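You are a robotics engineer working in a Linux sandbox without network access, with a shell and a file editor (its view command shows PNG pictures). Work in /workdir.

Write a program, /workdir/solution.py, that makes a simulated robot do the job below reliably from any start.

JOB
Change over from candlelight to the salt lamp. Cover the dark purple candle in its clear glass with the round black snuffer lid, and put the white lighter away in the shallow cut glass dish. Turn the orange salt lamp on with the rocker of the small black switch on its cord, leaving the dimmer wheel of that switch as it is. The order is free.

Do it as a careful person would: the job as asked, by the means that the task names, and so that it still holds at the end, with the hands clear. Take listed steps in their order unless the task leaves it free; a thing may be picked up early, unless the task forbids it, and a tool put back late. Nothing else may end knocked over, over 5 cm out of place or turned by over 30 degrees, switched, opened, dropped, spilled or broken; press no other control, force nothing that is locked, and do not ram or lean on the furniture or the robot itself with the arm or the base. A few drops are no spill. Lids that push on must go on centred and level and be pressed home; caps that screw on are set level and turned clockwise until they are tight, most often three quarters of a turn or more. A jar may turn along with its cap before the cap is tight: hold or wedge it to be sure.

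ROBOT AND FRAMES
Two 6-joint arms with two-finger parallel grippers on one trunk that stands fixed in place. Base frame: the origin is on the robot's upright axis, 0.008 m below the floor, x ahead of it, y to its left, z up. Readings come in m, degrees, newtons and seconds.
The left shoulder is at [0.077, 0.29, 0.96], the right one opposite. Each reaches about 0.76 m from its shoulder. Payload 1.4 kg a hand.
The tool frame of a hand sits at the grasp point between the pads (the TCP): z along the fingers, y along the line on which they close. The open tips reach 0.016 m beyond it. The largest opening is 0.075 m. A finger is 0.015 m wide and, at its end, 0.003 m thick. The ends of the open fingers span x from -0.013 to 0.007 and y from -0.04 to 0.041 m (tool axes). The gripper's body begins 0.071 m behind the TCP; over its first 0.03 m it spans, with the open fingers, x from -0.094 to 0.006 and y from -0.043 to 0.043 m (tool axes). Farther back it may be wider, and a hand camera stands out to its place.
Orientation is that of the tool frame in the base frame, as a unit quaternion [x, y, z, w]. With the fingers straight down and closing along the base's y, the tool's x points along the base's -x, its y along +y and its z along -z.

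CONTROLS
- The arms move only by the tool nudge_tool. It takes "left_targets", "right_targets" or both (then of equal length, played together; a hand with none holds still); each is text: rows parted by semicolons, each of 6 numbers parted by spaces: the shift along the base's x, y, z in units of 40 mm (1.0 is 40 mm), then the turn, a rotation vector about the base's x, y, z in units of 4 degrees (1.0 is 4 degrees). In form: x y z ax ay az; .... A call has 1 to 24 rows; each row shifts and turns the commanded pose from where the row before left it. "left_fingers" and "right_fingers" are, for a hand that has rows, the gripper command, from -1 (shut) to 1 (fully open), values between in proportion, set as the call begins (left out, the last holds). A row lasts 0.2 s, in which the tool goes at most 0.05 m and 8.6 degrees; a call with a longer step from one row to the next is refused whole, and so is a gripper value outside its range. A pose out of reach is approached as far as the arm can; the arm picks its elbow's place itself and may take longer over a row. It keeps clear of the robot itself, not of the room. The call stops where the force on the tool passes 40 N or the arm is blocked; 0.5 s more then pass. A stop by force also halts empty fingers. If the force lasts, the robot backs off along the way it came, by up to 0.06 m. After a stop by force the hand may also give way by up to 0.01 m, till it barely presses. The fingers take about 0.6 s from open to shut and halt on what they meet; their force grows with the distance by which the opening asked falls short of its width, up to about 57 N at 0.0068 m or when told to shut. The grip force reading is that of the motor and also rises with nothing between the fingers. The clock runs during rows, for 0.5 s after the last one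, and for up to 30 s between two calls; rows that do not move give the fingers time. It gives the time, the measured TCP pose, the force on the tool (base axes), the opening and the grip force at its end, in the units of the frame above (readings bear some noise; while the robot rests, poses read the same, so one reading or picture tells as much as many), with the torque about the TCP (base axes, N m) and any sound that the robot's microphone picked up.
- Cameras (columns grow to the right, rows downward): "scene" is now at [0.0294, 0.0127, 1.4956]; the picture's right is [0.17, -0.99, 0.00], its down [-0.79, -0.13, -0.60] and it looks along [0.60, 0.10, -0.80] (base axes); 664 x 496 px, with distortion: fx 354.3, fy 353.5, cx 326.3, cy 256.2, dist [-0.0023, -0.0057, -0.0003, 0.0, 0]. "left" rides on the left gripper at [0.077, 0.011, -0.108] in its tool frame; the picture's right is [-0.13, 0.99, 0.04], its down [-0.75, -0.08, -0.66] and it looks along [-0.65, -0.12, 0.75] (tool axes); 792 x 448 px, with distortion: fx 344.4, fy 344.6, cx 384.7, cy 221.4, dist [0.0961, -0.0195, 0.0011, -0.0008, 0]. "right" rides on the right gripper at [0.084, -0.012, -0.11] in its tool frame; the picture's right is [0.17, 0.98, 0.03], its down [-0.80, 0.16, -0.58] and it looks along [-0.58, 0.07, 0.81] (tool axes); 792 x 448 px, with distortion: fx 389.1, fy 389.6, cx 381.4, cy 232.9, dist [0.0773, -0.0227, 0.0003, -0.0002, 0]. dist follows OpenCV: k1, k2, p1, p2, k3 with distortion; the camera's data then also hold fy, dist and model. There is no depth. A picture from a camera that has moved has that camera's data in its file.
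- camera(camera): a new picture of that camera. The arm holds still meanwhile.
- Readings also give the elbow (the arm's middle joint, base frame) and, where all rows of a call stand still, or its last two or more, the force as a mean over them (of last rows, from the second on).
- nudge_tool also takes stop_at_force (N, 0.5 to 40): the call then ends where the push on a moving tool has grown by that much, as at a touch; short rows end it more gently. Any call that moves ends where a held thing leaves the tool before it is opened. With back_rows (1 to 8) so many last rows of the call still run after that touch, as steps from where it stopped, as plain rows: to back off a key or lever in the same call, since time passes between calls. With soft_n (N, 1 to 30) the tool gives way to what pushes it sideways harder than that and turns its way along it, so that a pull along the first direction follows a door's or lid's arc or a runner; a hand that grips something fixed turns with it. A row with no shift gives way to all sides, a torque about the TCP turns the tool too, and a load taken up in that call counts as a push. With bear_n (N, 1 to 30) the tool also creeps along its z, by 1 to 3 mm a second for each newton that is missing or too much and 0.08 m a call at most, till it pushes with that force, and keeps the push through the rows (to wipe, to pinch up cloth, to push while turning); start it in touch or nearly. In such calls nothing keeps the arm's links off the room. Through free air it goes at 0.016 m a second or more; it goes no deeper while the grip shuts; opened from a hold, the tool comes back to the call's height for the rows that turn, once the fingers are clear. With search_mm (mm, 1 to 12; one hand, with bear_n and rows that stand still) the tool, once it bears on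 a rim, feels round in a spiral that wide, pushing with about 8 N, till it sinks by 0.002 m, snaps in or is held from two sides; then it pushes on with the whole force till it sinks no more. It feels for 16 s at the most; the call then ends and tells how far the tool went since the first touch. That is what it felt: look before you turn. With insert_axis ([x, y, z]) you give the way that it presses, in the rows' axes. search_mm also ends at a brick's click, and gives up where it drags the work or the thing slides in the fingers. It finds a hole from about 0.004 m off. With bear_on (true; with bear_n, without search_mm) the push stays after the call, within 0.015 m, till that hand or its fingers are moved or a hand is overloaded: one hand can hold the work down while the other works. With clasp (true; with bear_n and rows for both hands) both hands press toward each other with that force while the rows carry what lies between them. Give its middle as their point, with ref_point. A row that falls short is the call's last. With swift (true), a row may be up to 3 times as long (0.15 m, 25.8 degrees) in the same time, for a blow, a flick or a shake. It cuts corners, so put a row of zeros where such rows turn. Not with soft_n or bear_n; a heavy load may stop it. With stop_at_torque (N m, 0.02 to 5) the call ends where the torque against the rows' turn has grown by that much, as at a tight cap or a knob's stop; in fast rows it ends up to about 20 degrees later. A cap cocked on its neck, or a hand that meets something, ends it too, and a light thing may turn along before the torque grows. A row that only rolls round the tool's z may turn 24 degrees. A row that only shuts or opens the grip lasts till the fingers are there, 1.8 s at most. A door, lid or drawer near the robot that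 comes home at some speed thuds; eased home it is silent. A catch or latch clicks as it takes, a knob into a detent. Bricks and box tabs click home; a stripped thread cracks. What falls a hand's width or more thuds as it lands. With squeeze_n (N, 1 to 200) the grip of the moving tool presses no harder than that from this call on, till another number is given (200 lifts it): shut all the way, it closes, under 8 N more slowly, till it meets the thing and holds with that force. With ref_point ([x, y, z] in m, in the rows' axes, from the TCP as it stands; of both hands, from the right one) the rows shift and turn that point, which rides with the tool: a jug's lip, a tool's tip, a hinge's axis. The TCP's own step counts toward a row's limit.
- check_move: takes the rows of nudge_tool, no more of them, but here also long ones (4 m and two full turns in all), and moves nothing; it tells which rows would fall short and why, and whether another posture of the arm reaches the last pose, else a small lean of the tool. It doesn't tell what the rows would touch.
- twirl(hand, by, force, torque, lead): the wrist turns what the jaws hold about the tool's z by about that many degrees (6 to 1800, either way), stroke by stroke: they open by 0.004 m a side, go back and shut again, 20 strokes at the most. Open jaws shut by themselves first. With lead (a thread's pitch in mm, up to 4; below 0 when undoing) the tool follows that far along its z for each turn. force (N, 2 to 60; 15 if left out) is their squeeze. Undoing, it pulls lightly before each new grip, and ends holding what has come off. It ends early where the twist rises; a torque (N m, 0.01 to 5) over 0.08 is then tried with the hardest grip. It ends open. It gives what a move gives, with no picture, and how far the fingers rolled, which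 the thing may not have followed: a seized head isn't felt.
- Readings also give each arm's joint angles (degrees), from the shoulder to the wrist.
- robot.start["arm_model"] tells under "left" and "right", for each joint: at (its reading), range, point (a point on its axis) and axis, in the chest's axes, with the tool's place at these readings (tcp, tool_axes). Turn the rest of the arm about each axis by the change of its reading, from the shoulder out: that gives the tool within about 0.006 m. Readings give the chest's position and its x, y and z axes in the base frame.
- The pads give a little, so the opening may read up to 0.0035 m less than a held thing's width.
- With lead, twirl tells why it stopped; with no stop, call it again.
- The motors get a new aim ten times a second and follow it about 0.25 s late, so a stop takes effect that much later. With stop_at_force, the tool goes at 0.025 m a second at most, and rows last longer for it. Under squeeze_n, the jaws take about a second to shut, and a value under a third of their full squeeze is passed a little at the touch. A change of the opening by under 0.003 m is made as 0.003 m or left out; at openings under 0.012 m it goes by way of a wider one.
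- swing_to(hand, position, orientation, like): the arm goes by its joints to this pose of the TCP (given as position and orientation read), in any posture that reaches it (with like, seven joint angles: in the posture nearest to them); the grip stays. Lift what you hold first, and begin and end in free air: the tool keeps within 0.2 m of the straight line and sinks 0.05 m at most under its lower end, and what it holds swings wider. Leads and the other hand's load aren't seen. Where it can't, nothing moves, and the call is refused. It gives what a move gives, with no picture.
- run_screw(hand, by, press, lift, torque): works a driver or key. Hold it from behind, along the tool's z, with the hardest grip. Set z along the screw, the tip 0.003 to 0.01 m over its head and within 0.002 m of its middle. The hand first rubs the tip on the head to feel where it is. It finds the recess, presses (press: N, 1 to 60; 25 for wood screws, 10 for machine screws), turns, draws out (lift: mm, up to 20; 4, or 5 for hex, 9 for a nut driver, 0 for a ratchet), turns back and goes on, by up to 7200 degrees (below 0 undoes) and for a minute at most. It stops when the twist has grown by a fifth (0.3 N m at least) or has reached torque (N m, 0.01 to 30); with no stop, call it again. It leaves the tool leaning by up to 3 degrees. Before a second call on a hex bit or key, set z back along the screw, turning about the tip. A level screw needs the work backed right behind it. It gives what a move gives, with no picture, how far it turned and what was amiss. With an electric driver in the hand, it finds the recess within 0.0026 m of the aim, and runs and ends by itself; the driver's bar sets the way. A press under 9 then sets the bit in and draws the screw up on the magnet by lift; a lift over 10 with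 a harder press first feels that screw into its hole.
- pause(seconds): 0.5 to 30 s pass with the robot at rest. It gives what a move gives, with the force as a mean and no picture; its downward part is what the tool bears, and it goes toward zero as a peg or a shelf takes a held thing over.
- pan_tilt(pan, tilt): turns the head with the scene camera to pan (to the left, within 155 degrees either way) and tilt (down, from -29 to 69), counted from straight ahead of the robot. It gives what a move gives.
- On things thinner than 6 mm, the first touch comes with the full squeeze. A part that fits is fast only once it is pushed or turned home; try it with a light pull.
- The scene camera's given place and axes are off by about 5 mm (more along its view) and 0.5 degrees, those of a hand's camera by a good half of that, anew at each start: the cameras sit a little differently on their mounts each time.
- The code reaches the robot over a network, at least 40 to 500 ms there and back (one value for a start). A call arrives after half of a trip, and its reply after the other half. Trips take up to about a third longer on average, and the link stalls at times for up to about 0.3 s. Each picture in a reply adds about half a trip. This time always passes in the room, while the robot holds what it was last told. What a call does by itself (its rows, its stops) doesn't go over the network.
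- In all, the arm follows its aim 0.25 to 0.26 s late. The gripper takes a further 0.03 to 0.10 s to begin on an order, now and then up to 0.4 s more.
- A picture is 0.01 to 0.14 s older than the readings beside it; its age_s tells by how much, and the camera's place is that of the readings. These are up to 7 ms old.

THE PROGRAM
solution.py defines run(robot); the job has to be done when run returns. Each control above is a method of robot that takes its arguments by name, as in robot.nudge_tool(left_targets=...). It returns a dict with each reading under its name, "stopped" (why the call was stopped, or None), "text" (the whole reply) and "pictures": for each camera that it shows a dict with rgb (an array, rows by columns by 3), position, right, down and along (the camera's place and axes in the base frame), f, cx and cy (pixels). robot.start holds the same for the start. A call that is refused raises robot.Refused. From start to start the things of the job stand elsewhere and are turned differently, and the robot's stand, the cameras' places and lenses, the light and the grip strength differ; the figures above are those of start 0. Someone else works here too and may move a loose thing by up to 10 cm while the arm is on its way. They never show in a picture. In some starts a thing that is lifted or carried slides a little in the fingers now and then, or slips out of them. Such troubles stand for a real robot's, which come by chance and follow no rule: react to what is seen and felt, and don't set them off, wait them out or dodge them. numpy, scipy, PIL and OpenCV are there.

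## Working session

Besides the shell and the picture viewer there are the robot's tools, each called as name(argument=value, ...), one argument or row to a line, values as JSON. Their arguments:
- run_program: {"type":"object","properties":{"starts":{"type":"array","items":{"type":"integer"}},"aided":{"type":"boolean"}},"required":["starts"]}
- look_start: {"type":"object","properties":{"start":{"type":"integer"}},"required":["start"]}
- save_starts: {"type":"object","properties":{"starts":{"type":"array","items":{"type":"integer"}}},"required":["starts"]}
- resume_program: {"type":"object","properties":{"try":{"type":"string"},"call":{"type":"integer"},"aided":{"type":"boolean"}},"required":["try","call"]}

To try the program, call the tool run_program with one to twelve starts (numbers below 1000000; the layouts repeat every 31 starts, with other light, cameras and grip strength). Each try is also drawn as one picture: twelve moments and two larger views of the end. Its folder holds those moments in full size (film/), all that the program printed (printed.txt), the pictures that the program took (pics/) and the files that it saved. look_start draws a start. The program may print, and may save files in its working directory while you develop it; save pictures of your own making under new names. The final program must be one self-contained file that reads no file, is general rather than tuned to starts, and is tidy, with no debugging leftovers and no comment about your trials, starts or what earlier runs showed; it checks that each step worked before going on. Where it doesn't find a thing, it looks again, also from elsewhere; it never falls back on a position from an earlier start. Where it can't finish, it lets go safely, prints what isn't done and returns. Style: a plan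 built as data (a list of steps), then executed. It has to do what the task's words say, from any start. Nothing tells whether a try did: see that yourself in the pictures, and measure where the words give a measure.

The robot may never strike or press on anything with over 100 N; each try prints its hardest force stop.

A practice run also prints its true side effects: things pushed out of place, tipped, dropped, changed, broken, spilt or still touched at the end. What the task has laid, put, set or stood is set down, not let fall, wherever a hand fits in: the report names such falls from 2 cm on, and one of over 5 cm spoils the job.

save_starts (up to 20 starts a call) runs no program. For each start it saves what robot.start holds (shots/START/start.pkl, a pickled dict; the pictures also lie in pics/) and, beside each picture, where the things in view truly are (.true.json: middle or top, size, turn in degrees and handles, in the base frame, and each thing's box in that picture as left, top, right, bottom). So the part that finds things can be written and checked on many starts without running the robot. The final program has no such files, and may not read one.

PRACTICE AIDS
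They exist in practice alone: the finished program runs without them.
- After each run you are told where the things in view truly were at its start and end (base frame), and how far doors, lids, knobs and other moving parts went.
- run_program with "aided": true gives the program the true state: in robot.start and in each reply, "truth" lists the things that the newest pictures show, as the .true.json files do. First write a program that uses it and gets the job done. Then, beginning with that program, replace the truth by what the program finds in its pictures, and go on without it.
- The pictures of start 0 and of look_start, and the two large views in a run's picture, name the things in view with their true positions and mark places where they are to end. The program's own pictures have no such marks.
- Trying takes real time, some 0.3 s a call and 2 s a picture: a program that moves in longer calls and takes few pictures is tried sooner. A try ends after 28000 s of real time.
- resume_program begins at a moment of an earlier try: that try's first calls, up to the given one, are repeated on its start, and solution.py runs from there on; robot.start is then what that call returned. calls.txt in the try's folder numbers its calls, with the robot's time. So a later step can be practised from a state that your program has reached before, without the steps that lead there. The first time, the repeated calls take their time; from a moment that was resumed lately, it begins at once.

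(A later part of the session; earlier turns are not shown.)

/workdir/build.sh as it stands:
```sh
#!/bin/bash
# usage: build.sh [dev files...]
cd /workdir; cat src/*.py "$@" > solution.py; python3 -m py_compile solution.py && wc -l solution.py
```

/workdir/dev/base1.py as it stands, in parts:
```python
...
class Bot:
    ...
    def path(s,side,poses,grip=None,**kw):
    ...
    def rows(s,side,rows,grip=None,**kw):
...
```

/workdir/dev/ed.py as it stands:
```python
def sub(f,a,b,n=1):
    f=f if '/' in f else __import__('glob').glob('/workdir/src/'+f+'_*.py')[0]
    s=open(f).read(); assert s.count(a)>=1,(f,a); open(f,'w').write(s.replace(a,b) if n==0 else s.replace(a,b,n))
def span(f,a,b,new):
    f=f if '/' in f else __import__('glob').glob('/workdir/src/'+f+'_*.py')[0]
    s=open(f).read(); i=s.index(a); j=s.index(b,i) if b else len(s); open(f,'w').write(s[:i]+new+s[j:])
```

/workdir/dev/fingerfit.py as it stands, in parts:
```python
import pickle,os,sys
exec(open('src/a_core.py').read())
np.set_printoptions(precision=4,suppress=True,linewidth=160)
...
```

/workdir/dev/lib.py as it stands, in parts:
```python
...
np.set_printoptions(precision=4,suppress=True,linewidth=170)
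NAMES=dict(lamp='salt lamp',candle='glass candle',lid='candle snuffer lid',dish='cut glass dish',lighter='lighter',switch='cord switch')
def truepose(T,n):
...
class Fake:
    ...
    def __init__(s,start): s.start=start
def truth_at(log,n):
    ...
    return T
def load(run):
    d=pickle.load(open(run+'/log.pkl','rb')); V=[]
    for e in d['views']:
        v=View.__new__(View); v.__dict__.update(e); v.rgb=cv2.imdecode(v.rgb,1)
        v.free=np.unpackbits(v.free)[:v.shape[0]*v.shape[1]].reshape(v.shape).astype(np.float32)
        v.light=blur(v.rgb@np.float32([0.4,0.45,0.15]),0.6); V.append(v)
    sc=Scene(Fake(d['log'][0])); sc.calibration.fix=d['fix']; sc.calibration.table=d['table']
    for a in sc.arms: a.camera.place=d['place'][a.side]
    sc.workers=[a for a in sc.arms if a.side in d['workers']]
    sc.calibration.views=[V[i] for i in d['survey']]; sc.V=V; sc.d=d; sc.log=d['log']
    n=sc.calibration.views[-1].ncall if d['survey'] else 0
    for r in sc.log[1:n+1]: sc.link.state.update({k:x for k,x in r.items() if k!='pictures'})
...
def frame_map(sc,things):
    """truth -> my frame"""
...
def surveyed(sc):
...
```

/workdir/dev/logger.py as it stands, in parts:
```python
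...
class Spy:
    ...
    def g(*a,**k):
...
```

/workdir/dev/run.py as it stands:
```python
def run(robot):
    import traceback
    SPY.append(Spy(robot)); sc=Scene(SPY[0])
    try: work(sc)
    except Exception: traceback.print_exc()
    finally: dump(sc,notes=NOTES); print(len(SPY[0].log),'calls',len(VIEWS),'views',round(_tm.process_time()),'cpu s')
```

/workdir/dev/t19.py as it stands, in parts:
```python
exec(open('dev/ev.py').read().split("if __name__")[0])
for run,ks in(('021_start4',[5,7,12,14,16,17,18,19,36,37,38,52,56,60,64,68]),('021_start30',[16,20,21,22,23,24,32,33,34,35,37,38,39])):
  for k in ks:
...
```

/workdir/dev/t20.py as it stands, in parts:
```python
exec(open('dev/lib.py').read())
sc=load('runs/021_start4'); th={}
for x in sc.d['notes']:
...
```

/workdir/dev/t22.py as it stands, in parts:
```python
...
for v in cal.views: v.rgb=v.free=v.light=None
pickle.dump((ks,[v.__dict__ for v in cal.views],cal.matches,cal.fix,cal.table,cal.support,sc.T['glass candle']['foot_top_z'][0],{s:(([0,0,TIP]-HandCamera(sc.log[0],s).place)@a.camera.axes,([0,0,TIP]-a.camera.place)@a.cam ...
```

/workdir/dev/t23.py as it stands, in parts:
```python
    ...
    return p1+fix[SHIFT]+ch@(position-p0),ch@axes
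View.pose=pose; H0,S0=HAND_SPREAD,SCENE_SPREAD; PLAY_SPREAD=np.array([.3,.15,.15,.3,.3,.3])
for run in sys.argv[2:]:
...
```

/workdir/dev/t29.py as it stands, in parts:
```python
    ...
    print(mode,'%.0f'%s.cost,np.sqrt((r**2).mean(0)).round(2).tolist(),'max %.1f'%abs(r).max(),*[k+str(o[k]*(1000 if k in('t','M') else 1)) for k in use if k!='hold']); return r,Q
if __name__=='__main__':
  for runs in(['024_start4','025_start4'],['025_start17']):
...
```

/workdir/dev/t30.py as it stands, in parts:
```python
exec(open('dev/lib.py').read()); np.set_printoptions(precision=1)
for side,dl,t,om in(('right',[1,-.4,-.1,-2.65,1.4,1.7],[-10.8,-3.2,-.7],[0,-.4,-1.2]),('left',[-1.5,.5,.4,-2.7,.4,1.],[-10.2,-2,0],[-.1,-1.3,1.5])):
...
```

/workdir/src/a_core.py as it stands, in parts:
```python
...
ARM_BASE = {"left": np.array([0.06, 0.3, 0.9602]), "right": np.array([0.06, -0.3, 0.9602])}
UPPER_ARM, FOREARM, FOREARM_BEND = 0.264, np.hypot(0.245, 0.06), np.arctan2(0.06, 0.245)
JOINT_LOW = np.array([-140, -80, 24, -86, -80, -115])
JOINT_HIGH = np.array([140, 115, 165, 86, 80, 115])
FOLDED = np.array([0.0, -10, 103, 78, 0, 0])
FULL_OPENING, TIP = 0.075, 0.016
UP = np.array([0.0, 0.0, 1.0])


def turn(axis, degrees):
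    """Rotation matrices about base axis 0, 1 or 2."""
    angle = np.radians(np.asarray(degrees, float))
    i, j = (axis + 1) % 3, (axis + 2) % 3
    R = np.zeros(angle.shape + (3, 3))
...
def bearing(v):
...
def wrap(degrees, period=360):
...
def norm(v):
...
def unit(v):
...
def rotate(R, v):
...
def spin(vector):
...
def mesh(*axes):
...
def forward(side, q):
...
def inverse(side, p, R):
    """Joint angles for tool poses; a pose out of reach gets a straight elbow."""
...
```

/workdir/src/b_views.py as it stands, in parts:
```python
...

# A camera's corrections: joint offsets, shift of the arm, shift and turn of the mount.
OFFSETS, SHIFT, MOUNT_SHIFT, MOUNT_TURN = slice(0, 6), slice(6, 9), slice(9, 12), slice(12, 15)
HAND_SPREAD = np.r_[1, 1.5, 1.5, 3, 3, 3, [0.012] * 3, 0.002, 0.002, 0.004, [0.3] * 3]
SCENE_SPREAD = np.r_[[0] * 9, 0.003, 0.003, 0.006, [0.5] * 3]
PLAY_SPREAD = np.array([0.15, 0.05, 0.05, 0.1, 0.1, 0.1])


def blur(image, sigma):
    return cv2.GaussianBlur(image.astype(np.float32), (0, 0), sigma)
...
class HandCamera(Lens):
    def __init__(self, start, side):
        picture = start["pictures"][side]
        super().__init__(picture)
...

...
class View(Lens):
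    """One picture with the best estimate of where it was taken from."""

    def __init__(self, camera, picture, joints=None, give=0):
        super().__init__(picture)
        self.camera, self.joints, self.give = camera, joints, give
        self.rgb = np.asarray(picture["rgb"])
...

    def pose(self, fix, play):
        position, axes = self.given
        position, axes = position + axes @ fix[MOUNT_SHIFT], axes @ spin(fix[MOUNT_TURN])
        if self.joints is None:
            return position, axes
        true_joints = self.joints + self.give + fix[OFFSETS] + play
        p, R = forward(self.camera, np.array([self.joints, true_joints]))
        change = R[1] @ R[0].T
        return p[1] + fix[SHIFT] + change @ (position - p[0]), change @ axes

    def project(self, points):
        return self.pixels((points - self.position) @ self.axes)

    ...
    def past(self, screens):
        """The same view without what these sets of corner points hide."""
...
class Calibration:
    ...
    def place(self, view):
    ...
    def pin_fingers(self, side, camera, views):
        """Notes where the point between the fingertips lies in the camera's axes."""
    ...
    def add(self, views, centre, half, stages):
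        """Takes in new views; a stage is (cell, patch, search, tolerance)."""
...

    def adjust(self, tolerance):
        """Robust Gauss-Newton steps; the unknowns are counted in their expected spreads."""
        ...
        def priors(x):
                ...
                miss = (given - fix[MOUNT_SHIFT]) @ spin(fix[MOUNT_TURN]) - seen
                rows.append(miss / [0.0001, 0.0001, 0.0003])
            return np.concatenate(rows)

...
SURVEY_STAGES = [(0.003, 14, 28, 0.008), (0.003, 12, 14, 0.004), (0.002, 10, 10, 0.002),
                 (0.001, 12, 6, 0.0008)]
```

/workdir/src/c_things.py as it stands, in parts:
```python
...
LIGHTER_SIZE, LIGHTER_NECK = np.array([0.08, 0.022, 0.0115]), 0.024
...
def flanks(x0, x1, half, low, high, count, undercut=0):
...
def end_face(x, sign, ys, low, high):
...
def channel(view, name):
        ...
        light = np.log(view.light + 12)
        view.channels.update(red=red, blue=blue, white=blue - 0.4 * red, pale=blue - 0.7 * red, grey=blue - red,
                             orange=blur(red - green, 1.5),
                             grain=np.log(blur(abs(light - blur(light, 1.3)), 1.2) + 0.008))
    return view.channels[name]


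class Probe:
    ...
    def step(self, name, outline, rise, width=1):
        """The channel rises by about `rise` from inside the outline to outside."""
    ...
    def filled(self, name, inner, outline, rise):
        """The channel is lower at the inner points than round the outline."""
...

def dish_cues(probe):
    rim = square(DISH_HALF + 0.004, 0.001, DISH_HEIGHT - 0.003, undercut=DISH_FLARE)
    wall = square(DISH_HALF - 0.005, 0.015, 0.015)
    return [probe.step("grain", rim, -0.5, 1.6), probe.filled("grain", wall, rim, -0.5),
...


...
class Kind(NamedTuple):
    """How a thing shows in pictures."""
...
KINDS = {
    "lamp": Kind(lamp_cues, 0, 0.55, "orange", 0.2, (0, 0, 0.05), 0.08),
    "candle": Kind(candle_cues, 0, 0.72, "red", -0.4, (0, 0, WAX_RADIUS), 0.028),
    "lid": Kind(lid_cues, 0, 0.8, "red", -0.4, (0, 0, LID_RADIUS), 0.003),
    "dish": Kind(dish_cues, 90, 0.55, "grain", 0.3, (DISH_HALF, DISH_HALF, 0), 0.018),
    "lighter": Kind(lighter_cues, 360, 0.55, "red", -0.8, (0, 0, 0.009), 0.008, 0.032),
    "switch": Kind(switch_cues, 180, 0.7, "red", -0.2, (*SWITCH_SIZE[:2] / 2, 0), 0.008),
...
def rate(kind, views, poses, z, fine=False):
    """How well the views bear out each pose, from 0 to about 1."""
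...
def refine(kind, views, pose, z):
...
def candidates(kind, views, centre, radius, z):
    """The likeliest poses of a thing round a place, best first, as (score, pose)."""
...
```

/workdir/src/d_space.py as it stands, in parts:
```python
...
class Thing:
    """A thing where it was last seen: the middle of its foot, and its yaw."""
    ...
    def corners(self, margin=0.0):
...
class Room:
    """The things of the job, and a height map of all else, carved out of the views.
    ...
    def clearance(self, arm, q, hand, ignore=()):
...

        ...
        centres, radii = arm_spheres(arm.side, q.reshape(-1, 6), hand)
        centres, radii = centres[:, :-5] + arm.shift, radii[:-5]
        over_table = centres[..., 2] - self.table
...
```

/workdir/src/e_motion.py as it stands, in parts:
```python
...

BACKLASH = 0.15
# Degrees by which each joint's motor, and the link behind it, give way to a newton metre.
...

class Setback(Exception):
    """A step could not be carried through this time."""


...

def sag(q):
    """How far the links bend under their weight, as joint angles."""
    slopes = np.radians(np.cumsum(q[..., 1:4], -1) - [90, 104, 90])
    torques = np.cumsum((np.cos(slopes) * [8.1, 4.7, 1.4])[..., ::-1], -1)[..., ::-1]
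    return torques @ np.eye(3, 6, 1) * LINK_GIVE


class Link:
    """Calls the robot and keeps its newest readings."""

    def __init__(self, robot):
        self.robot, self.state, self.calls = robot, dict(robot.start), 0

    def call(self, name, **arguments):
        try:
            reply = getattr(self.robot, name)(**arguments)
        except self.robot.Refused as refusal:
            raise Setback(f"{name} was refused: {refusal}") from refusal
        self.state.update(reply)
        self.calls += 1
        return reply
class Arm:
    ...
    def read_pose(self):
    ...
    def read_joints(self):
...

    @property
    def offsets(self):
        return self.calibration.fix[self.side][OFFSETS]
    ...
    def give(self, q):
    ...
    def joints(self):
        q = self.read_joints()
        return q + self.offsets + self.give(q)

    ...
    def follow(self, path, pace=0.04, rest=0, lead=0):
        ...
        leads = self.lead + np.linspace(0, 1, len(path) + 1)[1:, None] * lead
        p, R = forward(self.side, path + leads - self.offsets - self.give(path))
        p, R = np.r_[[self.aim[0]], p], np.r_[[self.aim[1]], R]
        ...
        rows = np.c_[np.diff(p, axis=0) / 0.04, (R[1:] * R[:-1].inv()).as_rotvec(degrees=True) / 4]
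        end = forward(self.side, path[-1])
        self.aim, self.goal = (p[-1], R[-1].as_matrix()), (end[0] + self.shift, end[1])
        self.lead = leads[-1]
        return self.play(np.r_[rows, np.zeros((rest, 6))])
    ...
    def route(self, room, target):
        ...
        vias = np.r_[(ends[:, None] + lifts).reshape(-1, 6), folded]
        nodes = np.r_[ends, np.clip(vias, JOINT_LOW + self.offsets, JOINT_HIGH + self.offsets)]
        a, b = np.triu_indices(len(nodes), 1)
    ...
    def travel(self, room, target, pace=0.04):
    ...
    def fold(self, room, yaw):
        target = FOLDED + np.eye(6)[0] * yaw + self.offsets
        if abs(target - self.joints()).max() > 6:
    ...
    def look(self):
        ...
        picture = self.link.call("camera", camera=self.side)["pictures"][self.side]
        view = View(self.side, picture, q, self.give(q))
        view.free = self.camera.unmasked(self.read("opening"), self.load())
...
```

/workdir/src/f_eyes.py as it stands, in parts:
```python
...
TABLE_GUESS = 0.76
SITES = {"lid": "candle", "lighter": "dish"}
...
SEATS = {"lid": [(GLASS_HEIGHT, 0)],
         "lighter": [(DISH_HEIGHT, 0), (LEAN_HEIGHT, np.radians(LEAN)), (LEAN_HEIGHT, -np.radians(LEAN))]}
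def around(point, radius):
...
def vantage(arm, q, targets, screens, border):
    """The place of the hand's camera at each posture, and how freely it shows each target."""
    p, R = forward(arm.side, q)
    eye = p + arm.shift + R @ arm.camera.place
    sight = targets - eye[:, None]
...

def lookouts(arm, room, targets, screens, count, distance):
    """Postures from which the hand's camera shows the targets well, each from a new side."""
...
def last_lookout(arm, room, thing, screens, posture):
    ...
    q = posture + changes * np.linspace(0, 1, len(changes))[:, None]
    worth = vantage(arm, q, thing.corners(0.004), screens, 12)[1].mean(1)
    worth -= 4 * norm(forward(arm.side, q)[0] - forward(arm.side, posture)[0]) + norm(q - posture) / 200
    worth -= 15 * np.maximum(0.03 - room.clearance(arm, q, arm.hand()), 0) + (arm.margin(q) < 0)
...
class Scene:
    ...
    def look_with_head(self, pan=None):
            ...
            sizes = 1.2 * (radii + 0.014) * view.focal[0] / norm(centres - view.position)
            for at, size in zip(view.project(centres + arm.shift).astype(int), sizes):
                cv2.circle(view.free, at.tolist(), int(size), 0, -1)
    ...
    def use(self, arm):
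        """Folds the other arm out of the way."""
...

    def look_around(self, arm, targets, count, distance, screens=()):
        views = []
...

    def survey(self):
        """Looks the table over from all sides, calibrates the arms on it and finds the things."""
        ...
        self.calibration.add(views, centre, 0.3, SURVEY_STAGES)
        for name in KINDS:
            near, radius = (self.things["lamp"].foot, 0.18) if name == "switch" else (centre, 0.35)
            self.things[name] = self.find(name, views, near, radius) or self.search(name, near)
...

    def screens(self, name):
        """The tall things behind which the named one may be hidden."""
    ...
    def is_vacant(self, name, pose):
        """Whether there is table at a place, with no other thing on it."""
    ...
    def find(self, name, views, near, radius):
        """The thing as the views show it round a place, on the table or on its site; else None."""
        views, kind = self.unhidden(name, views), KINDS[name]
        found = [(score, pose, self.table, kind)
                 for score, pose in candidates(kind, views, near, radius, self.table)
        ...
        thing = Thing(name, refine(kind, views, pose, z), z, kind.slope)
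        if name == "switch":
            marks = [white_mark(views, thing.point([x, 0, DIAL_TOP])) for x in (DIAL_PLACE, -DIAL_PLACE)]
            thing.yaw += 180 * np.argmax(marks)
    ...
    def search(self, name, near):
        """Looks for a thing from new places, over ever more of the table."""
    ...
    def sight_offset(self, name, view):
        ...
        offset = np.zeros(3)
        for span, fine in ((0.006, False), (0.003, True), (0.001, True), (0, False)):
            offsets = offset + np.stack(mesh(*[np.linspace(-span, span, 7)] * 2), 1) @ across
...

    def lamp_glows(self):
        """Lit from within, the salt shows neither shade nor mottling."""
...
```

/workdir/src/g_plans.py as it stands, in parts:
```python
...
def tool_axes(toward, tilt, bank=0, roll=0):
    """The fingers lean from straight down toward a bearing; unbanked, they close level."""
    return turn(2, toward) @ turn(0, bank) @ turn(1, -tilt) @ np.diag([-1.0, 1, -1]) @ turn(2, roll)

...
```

```bash
cd /workdir && cp -r src bak2 && python3 - <<'E'
exec(open('/workdir/dev/ed.py').read())
sub('a','JOINT_LOW = np.array([-140, -80, 24,','JOINT_LOW = np.array([-140, -80, 23,')
sub('a','FOLDED = np.array([0.0, -10, 103, 78, 0, 0])\n','''FOLDED, STRETCHED = np.array([0.0, -10, 103, 78, 0, 0]), np.array([0.0, 80, 23, 30, 0, 0])
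# Degrees by which each joint's motor, and the link behind it, give way to a newton metre.
MOTOR_GIVE = np.degrees(1 / np.array([80, 80, 80, 10, 10, 10]))
LINK_GIVE = np.array([0, 0.045, 0.045, 0.2, 0.2, 0.2])
''')
s=open('src/a_core.py').read()
s+='''def sag(q):
    """How far the links bend under their weight, as joint angles."""
    slopes = np.radians(np.cumsum(q[..., 1:4], -1) - [90, 104, 90])
    torques = np.cumsum((np.cos(slopes) * [8.1, 4.7, 1.4])[..., ::-1], -1)[..., ::-1]
    return torques @ np.eye(3, 6, 1) * LINK_GIVE


def true_joints(side, q, fix):
    """The joint angles at which an arm stands when it reads q.

    The readings also err as if the arm's base stood askew; that fades as the elbow comes straight."""
    p, R = forward(side, q)
    tilt = spin(0.01 * fix[BASE_TURN])
    moved = ARM_BASE[side] + (p - ARM_BASE[side]) @ tilt.T + 0.01 * fix[BASE_SHIFT]
    change = 100 * wrap(inverse(side, moved, tilt @ R) - inverse(side, p, R))
    change /= np.maximum(abs(change).max(-1, keepdims=True) / 8.7, 1)
    return q + fix[OFFSETS] + sag(q) + change


'''
s=s.replace('UP = np.array([0.0, 0.0, 1.0])\n','''UP = np.array([0.0, 0.0, 1.0])
FINGERS_DOWN = np.diag([-1.0, 1, -1])

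# The parts of a camera's corrections ("fix"): those of its arm, and those of its mount.
OFFSETS, BASE_SHIFT, BASE_TURN = slice(0, 6), slice(6, 9), slice(9, 12)
MOUNT_SHIFT, MOUNT_TURN = slice(12, 15), slice(15, 18)
''')
open('src/a_core.py','w').write(s)
span('b',"# A camera's corrections",'PLAY_SPREAD','''HAND_SPREAD = np.r_[1.5, 1, 1, 3.5, 2, 3, [0.02] * 3, 0.3, 1.5, 1.5, 0.002, 0.002, 0.004, [0.3] * 3]
SCENE_SPREAD = np.r_[[0] * 12, 0.003, 0.003, 0.006, [0.5] * 3]
''')
sub('b','PLAY_SPREAD = np.array([0.15, 0.05, 0.05, 0.1, 0.1, 0.1])\n','''PLAY_SPREAD = np.array([0.15, 0.05, 0.05, 0.1, 0.1, 0.1])
# Straight ahead of its base, with the fingers down, an arm reads its fingertips' place best.
WELL_READ = np.array([[x, 0, z] for x in (0.2, 0.42) for z in (-0.15, 0)])
''')
sub('b','def __init__(self, camera, picture, joints=None, give=0):','def __init__(self, camera, picture, joints=None, slack=0):')
sub('b','self.camera, self.joints, self.give = camera, joints, give','self.camera, self.joints, self.slack = camera, joints, slack')
span('b','        true_joints = self.joints','    def project','''        truly = true_joints(self.camera, self.joints, fix) + self.slack + play
        p, R = forward(self.camera, np.array([self.joints, truly]))
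        change = R[1] @ R[0].T
        return p[1] + change @ (position - p[0]), change @ axes

''')
sub('b','''                rows.append(miss / [0.0001, 0.0001, 0.0003])
''','''                places = ARM_BASE[side] + WELL_READ
                truly = true_joints(side, inverse(side, places, FINGERS_DOWN), fix)
                rows += [miss / [0.0001, 0.0001, 0.0003], *(forward(side, truly)[0] - places) / 0.002]
''')
sub('d','centres[:, :-5] + arm.shift,','centres[:, :-5],')
span('e','BACKLASH = 0.15','\n\nclass Setback','BACKLASH = np.array([0.07, 0, 0, 0, 0, 0])\n')
span('e','def sag(q)','class Link','')
span('e','    @property\n    def offsets','    def load(','''    def truly(self, q):
        return true_joints(self.side, q, self.calibration.fix[self.side]) + self.slack

    def as_read(self, q):
        """The readings at which the joints truly stand at q."""
        read = q
        for _ in range(10):
            read = read + 0.7 * (q - self.truly(read))
        return read

    def joints(self):
        return self.truly(self.read_joints())

    def pose(self):
        p, R = self.read_pose()
        model_p, model_R = forward(self.side, np.array([self.read_joints(), self.joints()]))
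        return p + model_p[1] - model_p[0], model_R[1] @ model_R[0].T @ R

    def solve(self, p, R):
        return inverse(self.side, p, R)

    def limits(self):
        offsets = self.calibration.fix[self.side][OFFSETS]
        low = JOINT_LOW + offsets
        low[2] = max(JOINT_LOW[2], self.truly(STRETCHED)[2])
        return low, JOINT_HIGH + offsets

    def margin(self, q):
        """Degrees left to the nearest end of a joint's range."""
        low, high = self.limits()
        return np.minimum(q - low, high - q).min(-1)

''')
sub('e','forward(self.side, path + leads - self.offsets - self.give(path))','forward(self.side, self.as_read(path + leads))')
sub('e','''        end = forward(self.side, path[-1])
        self.aim, self.goal = (p[-1], R[-1].as_matrix()), (end[0] + self.shift, end[1])
''','''        self.aim, self.goal = (p[-1], R[-1].as_matrix()), forward(self.side, path[-1])
''')
sub('e','np.clip(vias, JOINT_LOW + self.offsets, JOINT_HIGH + self.offsets)','np.clip(vias, *self.limits())')
sub('e','target = FOLDED + np.eye(6)[0] * yaw + self.offsets','target = self.truly(np.r_[yaw, FOLDED[1:]])')
sub('e','View(self.side, picture, q, self.give(q))','View(self.side, picture, self.read_joints(), self.slack)')
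sub('e','''        q = self.read_joints()
        picture =''','''        picture =''')
sub('f','eye = p + arm.shift + R','eye = p + R')
sub('f','view.project(centres + arm.shift)','view.project(centres)')
sub('g','np.diag([-1.0, 1, -1])','FINGERS_DOWN')
E
grep -n "shift\b" src/*.py | grep -i "arm\.\|self\.sh"; grep -n "\.offsets\|\.give" src/*.py
python3 - <<'E'
s=open('/workdir/dev/lib.py').read()
s=s.replace("        v.light=blur","        if 'give' in e: v.slack=np.eye(6)[0]*(np.ravel(v.give)[0]*.47)\n        v.light=blur")
s+='''def recal(run,extra=()):
    sc=load(run); cal=sc.calibration; S=cal.views; cal.__init__(TABLE_GUESS)
    for v in sc.V: v.play=np.zeros(6)
    for a in sc.workers: a.camera=HandCamera(sc.log[0],a.side); cal.pin_fingers(a.side,a.camera,[v for v in S if v.camera==a.side][:7])
    sc.cen=np.mean([truepose(truth_at(sc.log,len(sc.log)) if n=='lamp' else sc.T,n) for n in('lamp','candle','lid')],0)
    cal.add(list(S[:1+7*len(sc.workers)]),sc.cen,.3,SURVEY_STAGES)
    for v in sc.V: cal.place(v)
    return sc
'''
open('/workdir/dev/lib.py','w').write(s)
E
cat > dev/t32.py <<'E'
exec(open('dev/lib.py').read()); np.set_printoptions(precision=1)
def wide(sc,k,name='lighter',fm=lambda p:p):
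    v=sc.V[k]; T=truth_at(sc.log,v.ncall); th=Thing(name,fm(truepose(T,name)),sc.table); kind=KINDS[name]
    v=v.past([Thing('candle',fm(truepose(T,'candle')),sc.table).corners(-.003)])
    s=unit(th.foot-v.position); a=unit(np.cross(s,UP)); across=np.array([a,np.cross(a,s)]); g=np.stack(mesh(*[np.linspace(-.015,.015,61)]*2),1); o=g@across
    r=rate(kind,[v],th.pose+o*[1,1,0],th.foot[2]+o[:,2],True); return (g[r.argmax()]*1000).round().astype(int)
def report(sc,ks):
    cal=sc.calibration; th=surveyed(sc); fm=frame_map(sc,th)
    print(' n',cal.support.sum(),'tab%.1f'%((sc.table-sc.T['glass candle']['foot_top_z'][0])*1000),*[((th[n]-truepose(sc.T,n))[:2]*1000).round() for n in th],*['%s %s %s %s'%(a.side[0],cal.fix[a.side][:6],(cal.fix[a.side][6:9]*1000).round(),cal.fix[a.side][9:12]) for a in sc.workers])
    print('   ',*['%d%s%s'%(k,sc.V[k].camera[0],wide(sc,k,fm=fm)) for k in ks])
if __name__=='__main__':
  for run,ks,ex in(('021_start4',[16,17,18,19,36,37,38,52,56,60,64,68],[16,60,80,84]),('021_start30',[16,20,21,22,23,24,28,32,33,34,35],[16,20,24,51]),('021_start17',[16,23,38,42,46],[16,38,68,46])):
    sc=recal('runs/'+run); print(run); report(sc,ks)
    sc.calibration.add([sc.V[k] for k in ex],sc.cen,.3,SURVEY_STAGES[1:])
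    for v in sc.V: sc.calibration.place(v)
    report(sc,ks); print('   sup',sc.calibration.support[-4:])
E
python3 dev/t32.py
```

```text
src/h_job.py:20:    shift = scene.sight_offset(name, arm.look())
src/h_job.py:49:    arm.creep(move.position + shift)
src/h_job.py:50:    arm.creep(position + shift, axes)
src/b_views.py:105:        self.given = (np.array(picture["position"]),
src/b_views.py:107:        self.position, self.axes = self.given
src/b_views.py:113:        position, axes = self.given
021_start4
 n 4102 tab-3.7 [-2. -1.] [-1. -2.] [-1. -2.] l [ 0.2  0.4 -0.3  4.1 -0.4  0.7] [16. -1. -3.] [ 0.6 -0.7 -0.2] r [ 0.6 -0.5 -0.5 -2.3  1.2  2.1] [-11.  -5.   3.] [-0.3  0.6 -0.7]
    16l[-3  3] 17l[ 1 -1] 18l[-2  0] 19l[-1  1] 36l[-15 -15] 37l[ 0 -1] 38l[-4  1] 52l[-3  3] 56l[-3  3] 60l[-4  3] 64l[-3  7] 68l[-4  5]
 n 4170 tab-1.8 [-3. -2.] [-2. -2.] [-3. -2.] l [ 0.9  0.9 -0.3  4.  -0.4  0.6] [16. -0. -2.] [ 0.4 -0.9 -1.1] r [ 0.5 -0.5 -0.5 -2.2  1.2  2.1] [-11.  -4.   3.] [-0.2  0.6 -0.6]
    16l[-6 -4] 17l[ 1 -2] 18l[-1 -1] 19l[-4 -2] 36l[-15 -15] 37l[ 0 -3] 38l[-8 -6] 52l[-5 -3] 56l[-6 -4] 60l[-6 -5] 64l[-9  3] 68l[-8 -2]
   sup [19 20 10 19]
021_start30
 n 1538 tab8.6 [-4. -6.] [ 1. -5.] [-3. -6.] l [-0.4 -0.3 -0.1  0.   1.  -5.4] [-1.  6. -0.] [-0.  -0.2 -0.4] r [-0.4 -1.1  3.7 -7.2  0.9  0.9] [-7.  1. 15.] [ 0.4 -0.1 -0.3]
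    16l[ 3 -9] 20l[-2 -8] 21l[ 0 -8] 22l[ 2 -8] 23l[ 4 -6] 24r[-6 -2] 28r[-6 -6] 32r[-6 -1] 33r[-2  1] 34r[-1  0] 35r[-5 -6]
 n 1690 tab7.9 [-6. -5.] [-4. -2.] [-3. -1.] l [-0.3 -0.4  0.1 -0.1  1.  -5.4] [-1.  5. -2.] [-0.  -0.6 -0.3] r [-0.7  0.5 -3.3 -3.5  0.9  1.4] [-39.   4.  -4.] [-0.1 -0.2 -0.7]
    16l[ 3 -3] 20l[ 1 -3] 21l[ 1 -2] 22l[ 0 -3] 23l[ 0 -1] 24r[-1  8] 28r[-1  8] 32r[5 9] 33r[11  6] 34r[ 3 10] 35r[-3 10]
   sup [24 20  0  2]
021_start17
 n 3668 tab-2.5 [-2. -1.] [-2. -1.] [-3. -1.] l [-0.  -0.3 -0.  -2.3  0.4  0.8] [-9. -2.  4.] [ 0.1  0.2 -0. ] r [-0.2  0.1 -0.3 -1.1  1.5  1.6] [-5. -3.  3.] [-0.3 -0.1 -0.2]
    16r[5 0] 23r[1 1] 38l[1 0] 42l[-2 -1] 46l[-6  5]
 n 3822 tab-1.8 [-2. -1.] [-2. -1.] [-3. -1.] l [-0.   0.  -0.1 -2.4  0.4  0.9] [-9. -2.  5.] [ 0.1  0.1 -0. ] r [-0.2  0.1 -0.2 -1.2  1.6  1.7] [-5. -3.  3.] [-0.3 -0.2 -0.2]
    16r[ 8 -4] 23r[ 0 -2] 38l[ 0 -2] 42l[-3 -2] 46l[-6  2]
   sup [17 19 51  0]
```

```bash
cd /workdir && python3 - <<'E'
exec(open('/workdir/dev/ed.py').read())
span('a','    tilt = spin(0.01','    change = 100','''    tilt = spin(0.01 * fix[..., BASE_TURN])
    moved = ARM_BASE[side] + rotate(tilt, p - ARM_BASE[side]) + 0.01 * fix[..., BASE_SHIFT]
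''')
sub('a','return q + fix[OFFSETS] +','return q + fix[..., OFFSETS] +')
span('b','    def pose(self, fix, play)','    def project','''    def pose(self, fix, play):
        """The camera's place and axes under one or many corrections."""
        position, axes = self.given
        position, axes = position + fix[..., MOUNT_SHIFT] @ axes.T, axes @ spin(fix[..., MOUNT_TURN])
        if self.joints is None:
            return position, axes
        read_p, read_R = forward(self.camera, self.joints)
        p, R = forward(self.camera, true_joints(self.camera, self.joints, fix) + self.slack + play)
        return p + rotate(R @ read_R.T, position - read_p), R @ read_R.T @ axes

''')
span('b','    def adjust(self, tolerance)','\n\nSURVEY_STAGES','''    def expectations(self, side, fix):
        """How far an arm's corrections are from what is known of its fingertips, in spreads."""
        given, seen = self.tips[side]
        miss = rotate(spin(-fix[:, MOUNT_TURN]), given - fix[:, MOUNT_SHIFT]) - seen
        places = ARM_BASE[side] + WELL_READ
        truly = forward(side, true_joints(side, inverse(side, places, FINGERS_DOWN), fix[:, None]))[0]
        return np.c_[miss / [0.0001, 0.0001, 0.0003], (truly - places).reshape(len(fix), -1) / 0.002]

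    def adjust(self, tolerance):
        """Robust Gauss-Newton steps; the unknowns are counted in their expected spreads."""
        views, cameras = self.views, list(self.fix)
        level = len(cameras) * len(HAND_SPREAD)
        fixes = dict(zip(cameras, np.arange(level).reshape(len(cameras), -1)))
        one, two, ray_one, ray_two = map(np.array, zip(*self.matches))
        spread = np.r_[HAND_SPREAD, HAND_SPREAD, SCENE_SPREAD, 0.05, np.tile(PLAY_SPREAD, len(views))]
        now = np.concatenate([self.fix[c] for c in cameras] + [[0]] + [v.play for v in views])
        x = np.divide(now, spread, out=np.zeros(len(now)), where=spread > 0)
        owned = np.array([np.r_[fixes[v.camera], level + 1 + 6 * k + np.arange(6)]
                          for k, v in enumerate(views)])
        rough = np.array([v.camera == "scene" for v in views])
        noise = tolerance + 0.001 * (rough[one] | rough[two])

        def nudged(columns):
            """The present values of some unknowns, then the same with each changed a little."""
            return (x[columns] + NUDGE * np.eye(len(columns) + 1, len(columns), -1)) * spread[columns]

        def pose_and_rates(view, columns):
            position, axes = view.pose(*np.hsplit(nudged(columns), [-6]))
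            turned = (axes[1:] @ np.linalg.inv(axes[0]))[:, [2, 0, 1], [1, 2, 0]]
            return position[0], axes[0], np.c_[position[1:] - position[0], turned].T / NUDGE

        def landing(index, rays, poses):
            """Where rays meet the table, their slopes, and the place's derivatives."""
            position, axes, rates = (np.array(part)[index] for part in zip(*poses))
            d = rotate(axes, rays)
            slope, drop = d[:, :2] / d[:, 2:], self.table + x[level] * spread[level] - position[:, 2:]
            onto = np.concatenate([np.broadcast_to(np.eye(2), (len(d), 2, 2)), -slope[..., None]], 2)
            lever = np.cross((d * drop / d[:, 2:])[:, None], onto)
            jacobian = np.zeros((len(d), 2, len(x)), np.float32)
            np.put_along_axis(jacobian, owned[index, None], np.concatenate([onto, lever], 2) @ rates, 2)
            jacobian[:, :, level] = slope * spread[level]
            return position[:, :2] + slope * drop, slope, jacobian

        for width in (6, 4, 3, 2, 1.5, 1, 1, 1):
            poses = [pose_and_rates(*entry) for entry in zip(views, owned)]
            a, b = landing(one, ray_one, poses), landing(two, ray_two, poses)
            along = unit(a[1] - b[1])
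            frame = np.stack([along, along[:, ::-1] * [1, -1]], 1) / noise[:, None, None]
            miss, jacobian = rotate(frame, a[0] - b[0]), frame.astype(np.float32) @ (a[2] - b[2])
            # A match off the table's plane misses along the parallax, but still tells across it.
            weight = 0.1 / (1 + (np.c_[norm(miss), miss[:, 1]] / width) ** 2) ** 2
            jacobian = jacobian.reshape(-1, len(x))
            weighted = jacobian.T * weight.ravel()
            curvature, gradient = weighted @ jacobian + np.eye(len(x)), weighted @ miss.ravel() + x
            for side in self.tips:
                misses = self.expectations(side, nudged(fixes[side]))
                rates = (misses[1:] - misses[0]) / NUDGE
                curvature[np.ix_(fixes[side], fixes[side])] += rates @ rates.T
                gradient[fixes[side]] += rates @ misses[0]
            x = x - np.linalg.solve(curvature, gradient)
        values = x * spread
        self.table += values[level]
        self.fix = {camera: values[columns] for camera, columns in fixes.items()}
        agreed = norm(miss) < 1.5
        self.support = np.bincount(np.r_[one[agreed], two[agreed]], minlength=len(views))
        for view, columns in zip(views, owned):
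            view.play = values[columns[-6:]]
            self.place(view)
''')
sub('b','# Straight ahead of its base','NUDGE = 1e-3\n# Straight ahead of its base')
E
time python3 dev/t32.py
```

```text
Traceback (most recent call last):
  File "/workdir/dev/t32.py", line 13, in <module>
    sc=recal('runs/'+run); print(run); report(sc,ks)
  File "<string>", line 66, in recal
  File "/workdir/src/b_views.py", line 233, in add
    self.adjust(tolerance)
    ~~~~~~~~~~~^^^^^^^^^^^
  File "/workdir/src/b_views.py", line 290, in adjust
    misses = self.expectations(side, nudged(fixes[side]))
  File "/workdir/src/b_views.py", line 240, in expectations
    truly = forward(side, true_joints(side, inverse(side, places, FINGERS_DOWN), fix[:, None]))[0]
                          ~~~~~~~~~~~^^^^^^^^^^^^^^^^^^^^^^^^^^^^^^^^^^^^^^^^^^^^^^^^^^^^^^^^^
  File "/workdir/src/a_core.py", line 130, in true_joints
    tilt = spin(0.01 * fix[..., BASE_TURN])
  File "/workdir/src/a_core.py", line 72, in spin
    return Rotation.from_rotvec(vector, degrees=True).as_matrix()
           ~~~~~~~~~~~~~~~~~~~~^^^^^^^^^^^^^^^^^^^^^^
  File "scipy/spatial/transform/_rotation.pyx", line 1280, in scipy.spatial.transform._rotation.Rotation.from_rotvec
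ValueError: Expected `rot_vec` to have shape (3,) or (N, 3), got (19, 1, 3)

real	0m2.617s
user	0m2.122s
sys	0m0.552s
```

```bash
cd /workdir && python3 - <<'E'
exec(open('/workdir/dev/ed.py').read())
sub('a','    return Rotation.from_rotvec(vector, degrees=True).as_matrix()','''    matrices = Rotation.from_rotvec(np.reshape(vector, (-1, 3)), degrees=True).as_matrix()
    return matrices.reshape(np.shape(vector) + (3,))''')
E
time python3 dev/t32.py
```

```text
021_start4
 n 4078 tab-3.4 [-2. -1.] [-1. -2.] [-2. -1.] l [ 0.2  0.4 -0.3  4.1 -0.4  0.7] [16. -1. -3.] [ 0.6 -0.7 -0.2] r [ 0.7 -0.7 -0.3 -2.4  1.2  2.1] [-10.  -5.   3.] [-0.3  0.7 -0.7]
    16l[-3  2] 17l[ 1 -1] 18l[-1  0] 19l[-1  1] 36l[-15 -15] 37l[ 0 -1] 38l[-5  1] 52l[-3  3] 56l[-3  3] 60l[-4  3] 64l[-3  6] 68l[-4  4]
 n 4218 tab-2.0 [-3. -2.] [-2. -2.] [-3. -2.] l [ 0.8  1.  -0.3  3.9 -0.4  0.5] [16. -0. -1.] [ 0.5 -0.9 -0.9] r [ 0.6 -1.1 -0.1 -2.2  1.4  2.2] [-9. -5.  2.] [-0.3  0.7 -0.7]
    16l[-5 -3] 17l[ 2 -2] 18l[-1 -2] 19l[-3 -2] 36l[-15 -15] 37l[ 0 -3] 38l[-8 -5] 52l[-4 -3] 56l[-5 -4] 60l[-6 -4] 64l[-8  3] 68l[-8 -2]
   sup [12 10 20 15]
021_start30
 n 3486 tab4.3 [-1. -2.] [-2. -2.] [-1. -3.] l [-0.2  0.  -0.3 -0.   1.2 -5.1] [-2.  2. -0.] [ 0.1 -0.5 -0.2] r [-1.  -0.4  0.2 -5.3  0.9  1.8] [-22.   1.   2.] [-0.2 -0.6  0.3]
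    16l[-1 -3] 20l[-3 -2] 21l[-2 -1] 22l[-2 -3] 23l[-1 -1] 24r[-1  3] 28r[0 3] 32r[3 3] 33r[2 2] 34r[1 3] 35r[-1  3]
 n 3928 tab3.4 [-1. -2.] [-1. -1.] [-0. -2.] l [-0.1 -0.3 -0.2  0.2  1.1 -5.4] [-1.  1. -2.] [ 0.1 -0.6 -0.1] r [-1.1 -0.   0.1 -5.3  1.1  1.4] [-22.   1.   2.] [-0.1 -0.8  0.3]
    16l[-1  0] 20l[0 0] 21l[-1  1] 22l[-2 -1] 23l[-1  0] 24r[1 1] 28r[1 0] 32r[3 0] 33r[2 0] 34r[2 2] 35r[1 1]
   sup [52 98  3 32]
021_start17
 n 3638 tab-2.4 [-3. -1.] [-2. -1.] [-4. -0.] l [-0.  -0.3 -0.  -2.3  0.4  0.8] [-8. -2.  4.] [ 0.1  0.2 -0. ] r [-0.2  0.1 -0.4 -1.1  1.5  1.6] [-5. -3.  3.] [-0.3 -0.1 -0.2]
    16r[5 0] 23r[ 0 -2] 38l[1 0] 42l[-2 -1] 46l[-5  5]
 n 3824 tab-1.8 [-3. -1.] [-3. -1.] [-4. -1.] l [-0.  -0.  -0.1 -2.4  0.4  0.9] [-9. -2.  5.] [ 0.1  0.1 -0. ] r [-0.2  0.2 -0.3 -1.1  1.6  1.7] [-5. -3.  3.] [-0.3 -0.2 -0.2]
    16r[ 8 -5] 23r[0 0] 38l[-1 -2] 42l[-3 -2] 46l[-6  3]
   sup [19 15 44  0]
real	0m54.120s
user	0m59.188s
sys	0m1.668s
```

```bash
cd /workdir && cat dev/t18.py dev/mkset.py dev/ev.py
```

```text
exec(open('dev/ev.py').read().split("if __name__")[0])
def mk(ch,rise,fill,low=None,hw=.011,fh=False):
    def cues(probe):
        end, half, top = LIGHTER_SIZE * [0.5, 0.5, 0.9]; lo=low or top
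        across = (-0.006, 0, 0.006)
        head = np.r_[flanks(LIGHTER_NECK, end, half, 0.002, top, 3), end_face(end, 1, across, 0.002, top)]
        body = np.r_[flanks(-end, LIGHTER_NECK, hw, lo, top, 7), end_face(-end, -1, across, lo, top)]
        out=[probe.step("red", head, 0.6),probe.step("blue", end_face(LIGHTER_NECK, -1, np.linspace(-.008,.008,5), top, top), 0.6),probe.step(ch, body, -rise)]
        if fill: out.append(probe.filled(fill,flanks(-end,LIGHTER_NECK,.004,top,top,8),body,-.2))
        if fh: out.append(probe.filled("red",flanks(LIGHTER_NECK,end,.004,top,top,2),head,.8))
        return out
    return KINDS['lighter']._replace(cues=cues)
K=[dict(now=KINDS['lighter'],white=mk('white',.2,None),pale=mk('pale',.15,None),grey=mk('grey',.15,None)),dict(paleF=mk('pale',.15,'pale'),paleFF=mk('pale',.15,'pale',fh=True),greyF=mk('grey',.15,'white'),paleF8=mk('pale',.15,'pale',.008))][int(sys.argv[1])]
evaluate('lighter',K,show=3)
exec(open('dev/lib.py').read())
# cases: (run, name, kind 'one'/'multi', view idxs, true pose, z, slope, things)
C=[]
for run in sorted(glob.glob('runs/00[89]_*')+glob.glob('runs/0[2-9]*_*')):
    sc=load(run)
    if not sc.T or not sc.d['survey']: continue
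    fm=frame_map(sc,surveyed(sc)); ns=len(sc.d['survey'])+sc.d['survey'][0]
    lamp=Thing('lamp',sc.d['things']['lamp'][0],sc.table)
    def state(k):
        T=truth_at(sc.log,max(sc.V[k].ncall,sc.V[ns-1].ncall)); th={'lamp':lamp}
        for n in('candle','lid','dish','lighter','switch'):
            z=sl=0
            if n in('lid','lighter'):
                t=T[NAMES[n]]; z=t['centre'][2]-sc.T[NAMES[n]]['centre'][2]
                if n=='lighter' and t['tilt']>3: sl=np.radians(t['tilt'])*np.sign(T['lighter button']['centre'][2]-t['centre'][2])
            th[n]=Thing(n,fm(truepose(T,n)),sc.table+z,sl)
        return {n:(t.pose,t.foot[2],t.slope) for n,t in th.items()}
    seen=set()
    for x in sc.d.get('notes',[]):
        if x[2]=='sight_offset': C.append((run,x[3][0],[x[1]],state(x[1])))
        if x[2]=='find' and x[3][2]==3: C.append((run,x[3][0],[x[1]-2,x[1]-1,x[1]],state(x[1])))
    for n in('candle','lid','dish','lighter','switch'):
        for a in range(sc.d['survey'][0]+1,ns-6,7): C.append((run,n,[a+1,a+3,a+5],state(0)))
pickle.dump(C,open('dev/set.pkl','wb')); print(len(C))
exec(open('dev/lib.py').read())
C=pickle.load(open('dev/set.pkl','rb')); _v={}
def getv(run,ks):
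    if run not in _v: _v.clear(); _v[run]=pickle.load(open(run+'/log.pkl','rb'))['views']
    out=[]
    for k in ks:
        v=View.__new__(View); v.__dict__.update(_v[run][k]); v.channels={}; v.rgb=cv2.imdecode(v.rgb,1)
        v.free=np.unpackbits(v.free)[:v.shape[0]*v.shape[1]].reshape(v.shape).astype(np.float32); v.light=blur(v.rgb@np.float32([0.4,0.45,0.15]),0.6); out.append(v)
    return out
def evaluate(name,kinds,neg=True,show=4):
    R={k:dict(one=[],multi=[],seat=[],neg=[],nseat=[]) for k in kinds}
    for run,n,ks,st in C:
        if n!=name or (run.endswith('020_start9') and 30<ks[0]<75): continue
        sc=Scene.__new__(Scene); sc.things={m:Thing(m,*s) for m,s in st.items()}; th=sc.things[n]; table=st['dish'][1]; tag='%s:%d'%(run[5:].replace('_start','/'),ks[-1])
        V0=getv(run,ks)
        for v in V0: channel(v,'red')
        V=sc.unhidden(n,V0); vis=np.mean([v.sees(th.corners()).mean() for v in V]); up=th.foot[2]>table+.004
        for label,kind in kinds.items():
            KINDS[n]=kind; r=R[label]; k=kind._replace(slope=th.slope)
            if len(ks)==1:
                if vis>.6:
                    KINDS[n]=kind._replace(least=0); o=sc.sight_offset(n,V0[0]); o=np.ones(3)*.005 if o is None else o
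                    r['one'].append((rate(k,V,(th.pose+o*[1,1,0])[None],th.foot[2]+o[2])[0],o*1000,tag))
                continue
            if vis>.6:
                c=candidates(k,V,sc.things[SITES[n]].foot if up else th.foot,.03 if up else .06,th.foot[2]); p=refine(k,V,c[0][1],th.foot[2]) if c else th.pose+1
                r['seat' if up else 'multi'].append((rate(k,V,p[None],th.foot[2])[0],(p-th.pose)*[1000,1000,0],tag))
            if neg:
                for key,h,sl,cen,rad in[('neg',0,0,th.foot,.2)]+[('nseat',h,sl,sc.things[SITES[n]].foot,.03) for h,sl in SEATS.get(n,[]) if not up]:
                    k=kind._replace(slope=sl); c=[e for e in candidates(k,V,cen,rad,table+h) if norm(e[1][:2]-th.foot[:2])>.03 and (h or all(t.distance(np.r_[e[1][:2],table])>.005 for t in sc.things.values() if t is not th))]
                    if c: r[key].append((rate(k,V,refine(k,V,c[0][1],table+h)[None],table+h)[0],tag))
    for label,r in R.items():
        print('##',name,label)
        for key in('one','multi','seat'):
            if r[key]:
                E=np.array([e[1] for e in r[key]]); s=sorted(r[key],key=lambda e:e[0]); g=norm(E)<8
                print(' ',key,len(E),'med %.2f'%np.median([e[0] for e in s]),'rms %.1f'%np.sqrt((E[g]**2).sum(1).mean()),'bias',E[g].mean(0).round(1),'bad',(~g).sum(),'low',' '.join('%.2f@%s'%(e[0],e[2]) for e in s[:show]))
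        for key in('neg','nseat'):
            if r[key]: print(' ',key,' '.join('%.2f@%s'%e for e in sorted(r[key])[::-1][:show]))
if __name__=='__main__':
    for n in sys.argv[1:]: evaluate(n,{'now':KINDS[n]})
```

```bash
cd /workdir && python3 - <<'E'
exec(open('/workdir/dev/ed.py').read())
span('c','        view.channels.update(','    return view.channels','''        view.channels.update(red=red, blue=blue, pale=blue - 0.7 * red, orange=blur(red - green, 1.5),
                             grain=np.log(blur(abs(light - blur(light, 1.3)), 1.2) + 0.008))
''')
span('c','    body = np.r_[flanks(-end, LIGHTER_NECK','\n\ndef dish_cues','''    body = np.r_[flanks(-end, LIGHTER_NECK, half, 0.008, top, 7), end_face(-end, -1, across, 0.008, top)]
    neck = end_face(LIGHTER_NECK, -1, np.linspace(-0.008, 0.008, 5), top, top)
    return [probe.step("red", head, 0.6), probe.step("blue", neck, 0.6), probe.step("pale", body, -0.15),
            probe.filled("pale", flanks(-end, LIGHTER_NECK, 0.004, top, top, 8), body, -0.2)]
''')
sub('c','Kind(lid_cues, 0, 0.8,','Kind(lid_cues, 0, 0.75,')
sub('c','Kind(lighter_cues, 360, 0.55,','Kind(lighter_cues, 360, 0.62,')
span('f','def lookouts(','    p, R = forward(arm.side, q)\n    usable','''def lookouts(arm, room, targets, screens, count, distance, stretched):
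    """Postures from which the hand's camera shows the targets well, each from a new side."""
    yaw, straight = bearing(targets.mean(0) - ARM_BASE[arm.side]), arm.limits()[0][2]
    ranges = [(yaw - 30, yaw + 30), *([(55, 100), (straight, straight + 5)] if stretched else
                                      [(-25, 80), (45, 125)]), (0, 86), (-35, 35), (-100, 100)]
    q = np.random.default_rng(arm.link.calls).uniform(*np.transpose(ranges), (100000, 6))
''')
sub('f','''    worth = vantage(arm, q, thing.corners(0.004), screens, 12)[1].mean(1)
    worth -= 4 * norm''','''    worth = 2 * vantage(arm, q, thing.corners(0.004), screens, 12)[1].mean(1)
    worth -= 4 * norm''')
span('f','    def look_around(','    def survey','''    def look_around(self, arm, targets, count, distance, screens=(), stretched=False):
        views = []
        for posture in lookouts(arm, self.room, targets, screens, count, distance, stretched):
            self.use(arm).travel(self.room, posture)
            views.append(arm.look())
        return views

''')
span('f','        for name in KINDS:\n            near, radius','    def screens','''        self.take_stock(views)
        targets = np.concatenate([around(thing.foot, 0.07) for thing in self.things.values()])
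        more = [view for arm in reversed(self.workers)
                for view in self.look_around(arm, targets, 3, 0.25, self.screens("table"), True)]
        self.calibration.add(more, centre, 0.3, SURVEY_STAGES[1:])
        self.take_stock(views + more)

    def take_stock(self, views):
        self.things = {}
        for name in KINDS:
            near, radius = (self.things["lamp"].foot, 0.18) if name == "switch" else (self.room.centre, 0.35)
            self.things[name] = self.find(name, views, near, radius) or self.search(name, near)
        self.room = Room(self.things, self.table, views)

''')
span('f','        found = [(score, pose, self.table, kind)','        if name == "switch":','''        guesses = [(kind, pose, self.table) for _, pose in candidates(kind, views, near, radius, self.table)
                   if self.is_vacant(name, pose)][:2]
        for height, slope in SEATS.get(name, []):
            site, z = self.things[SITES[name]].foot, self.table + height
            seated = kind._replace(slope=slope, least=0.62)
            guesses += [(seated, pose, z) for _, pose in candidates(seated, views, site, 0.03, z)[:1]]
        best, thing = 0, None
        for kind, pose, z in guesses:
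            pose = refine(kind, views, pose, z)
            score = rate(kind, views, pose[None], z)[0]
            if score > max(best, kind.least):
                best, thing = score, Thing(name, pose, z, kind.slope)
''')
sub('f','        if name == "switch":\n            marks','        if thing and name == "switch":\n            marks')
span('f','        for span, fine in ((0.006','    def lamp_glows','''        for span, steps, fine in ((0.01, 11, False), (0.003, 7, True), (0.001, 7, True), (0, 1, False)):
            offsets = offset + np.stack(mesh(*[np.linspace(-span, span, steps)] * 2), 1) @ across
            scores = rate(kind, views, thing.pose + offsets * [1, 1, 0], thing.foot[2] + offsets[:, 2], fine)
            offset = offsets[scores.argmax()]
        return offset if scores.max() > 0.9 * kind.least and norm(offset) < 0.01 else None

''')
E
./build.sh dev/logger.py dev/run.py
```

```text
1862 solution.py
```

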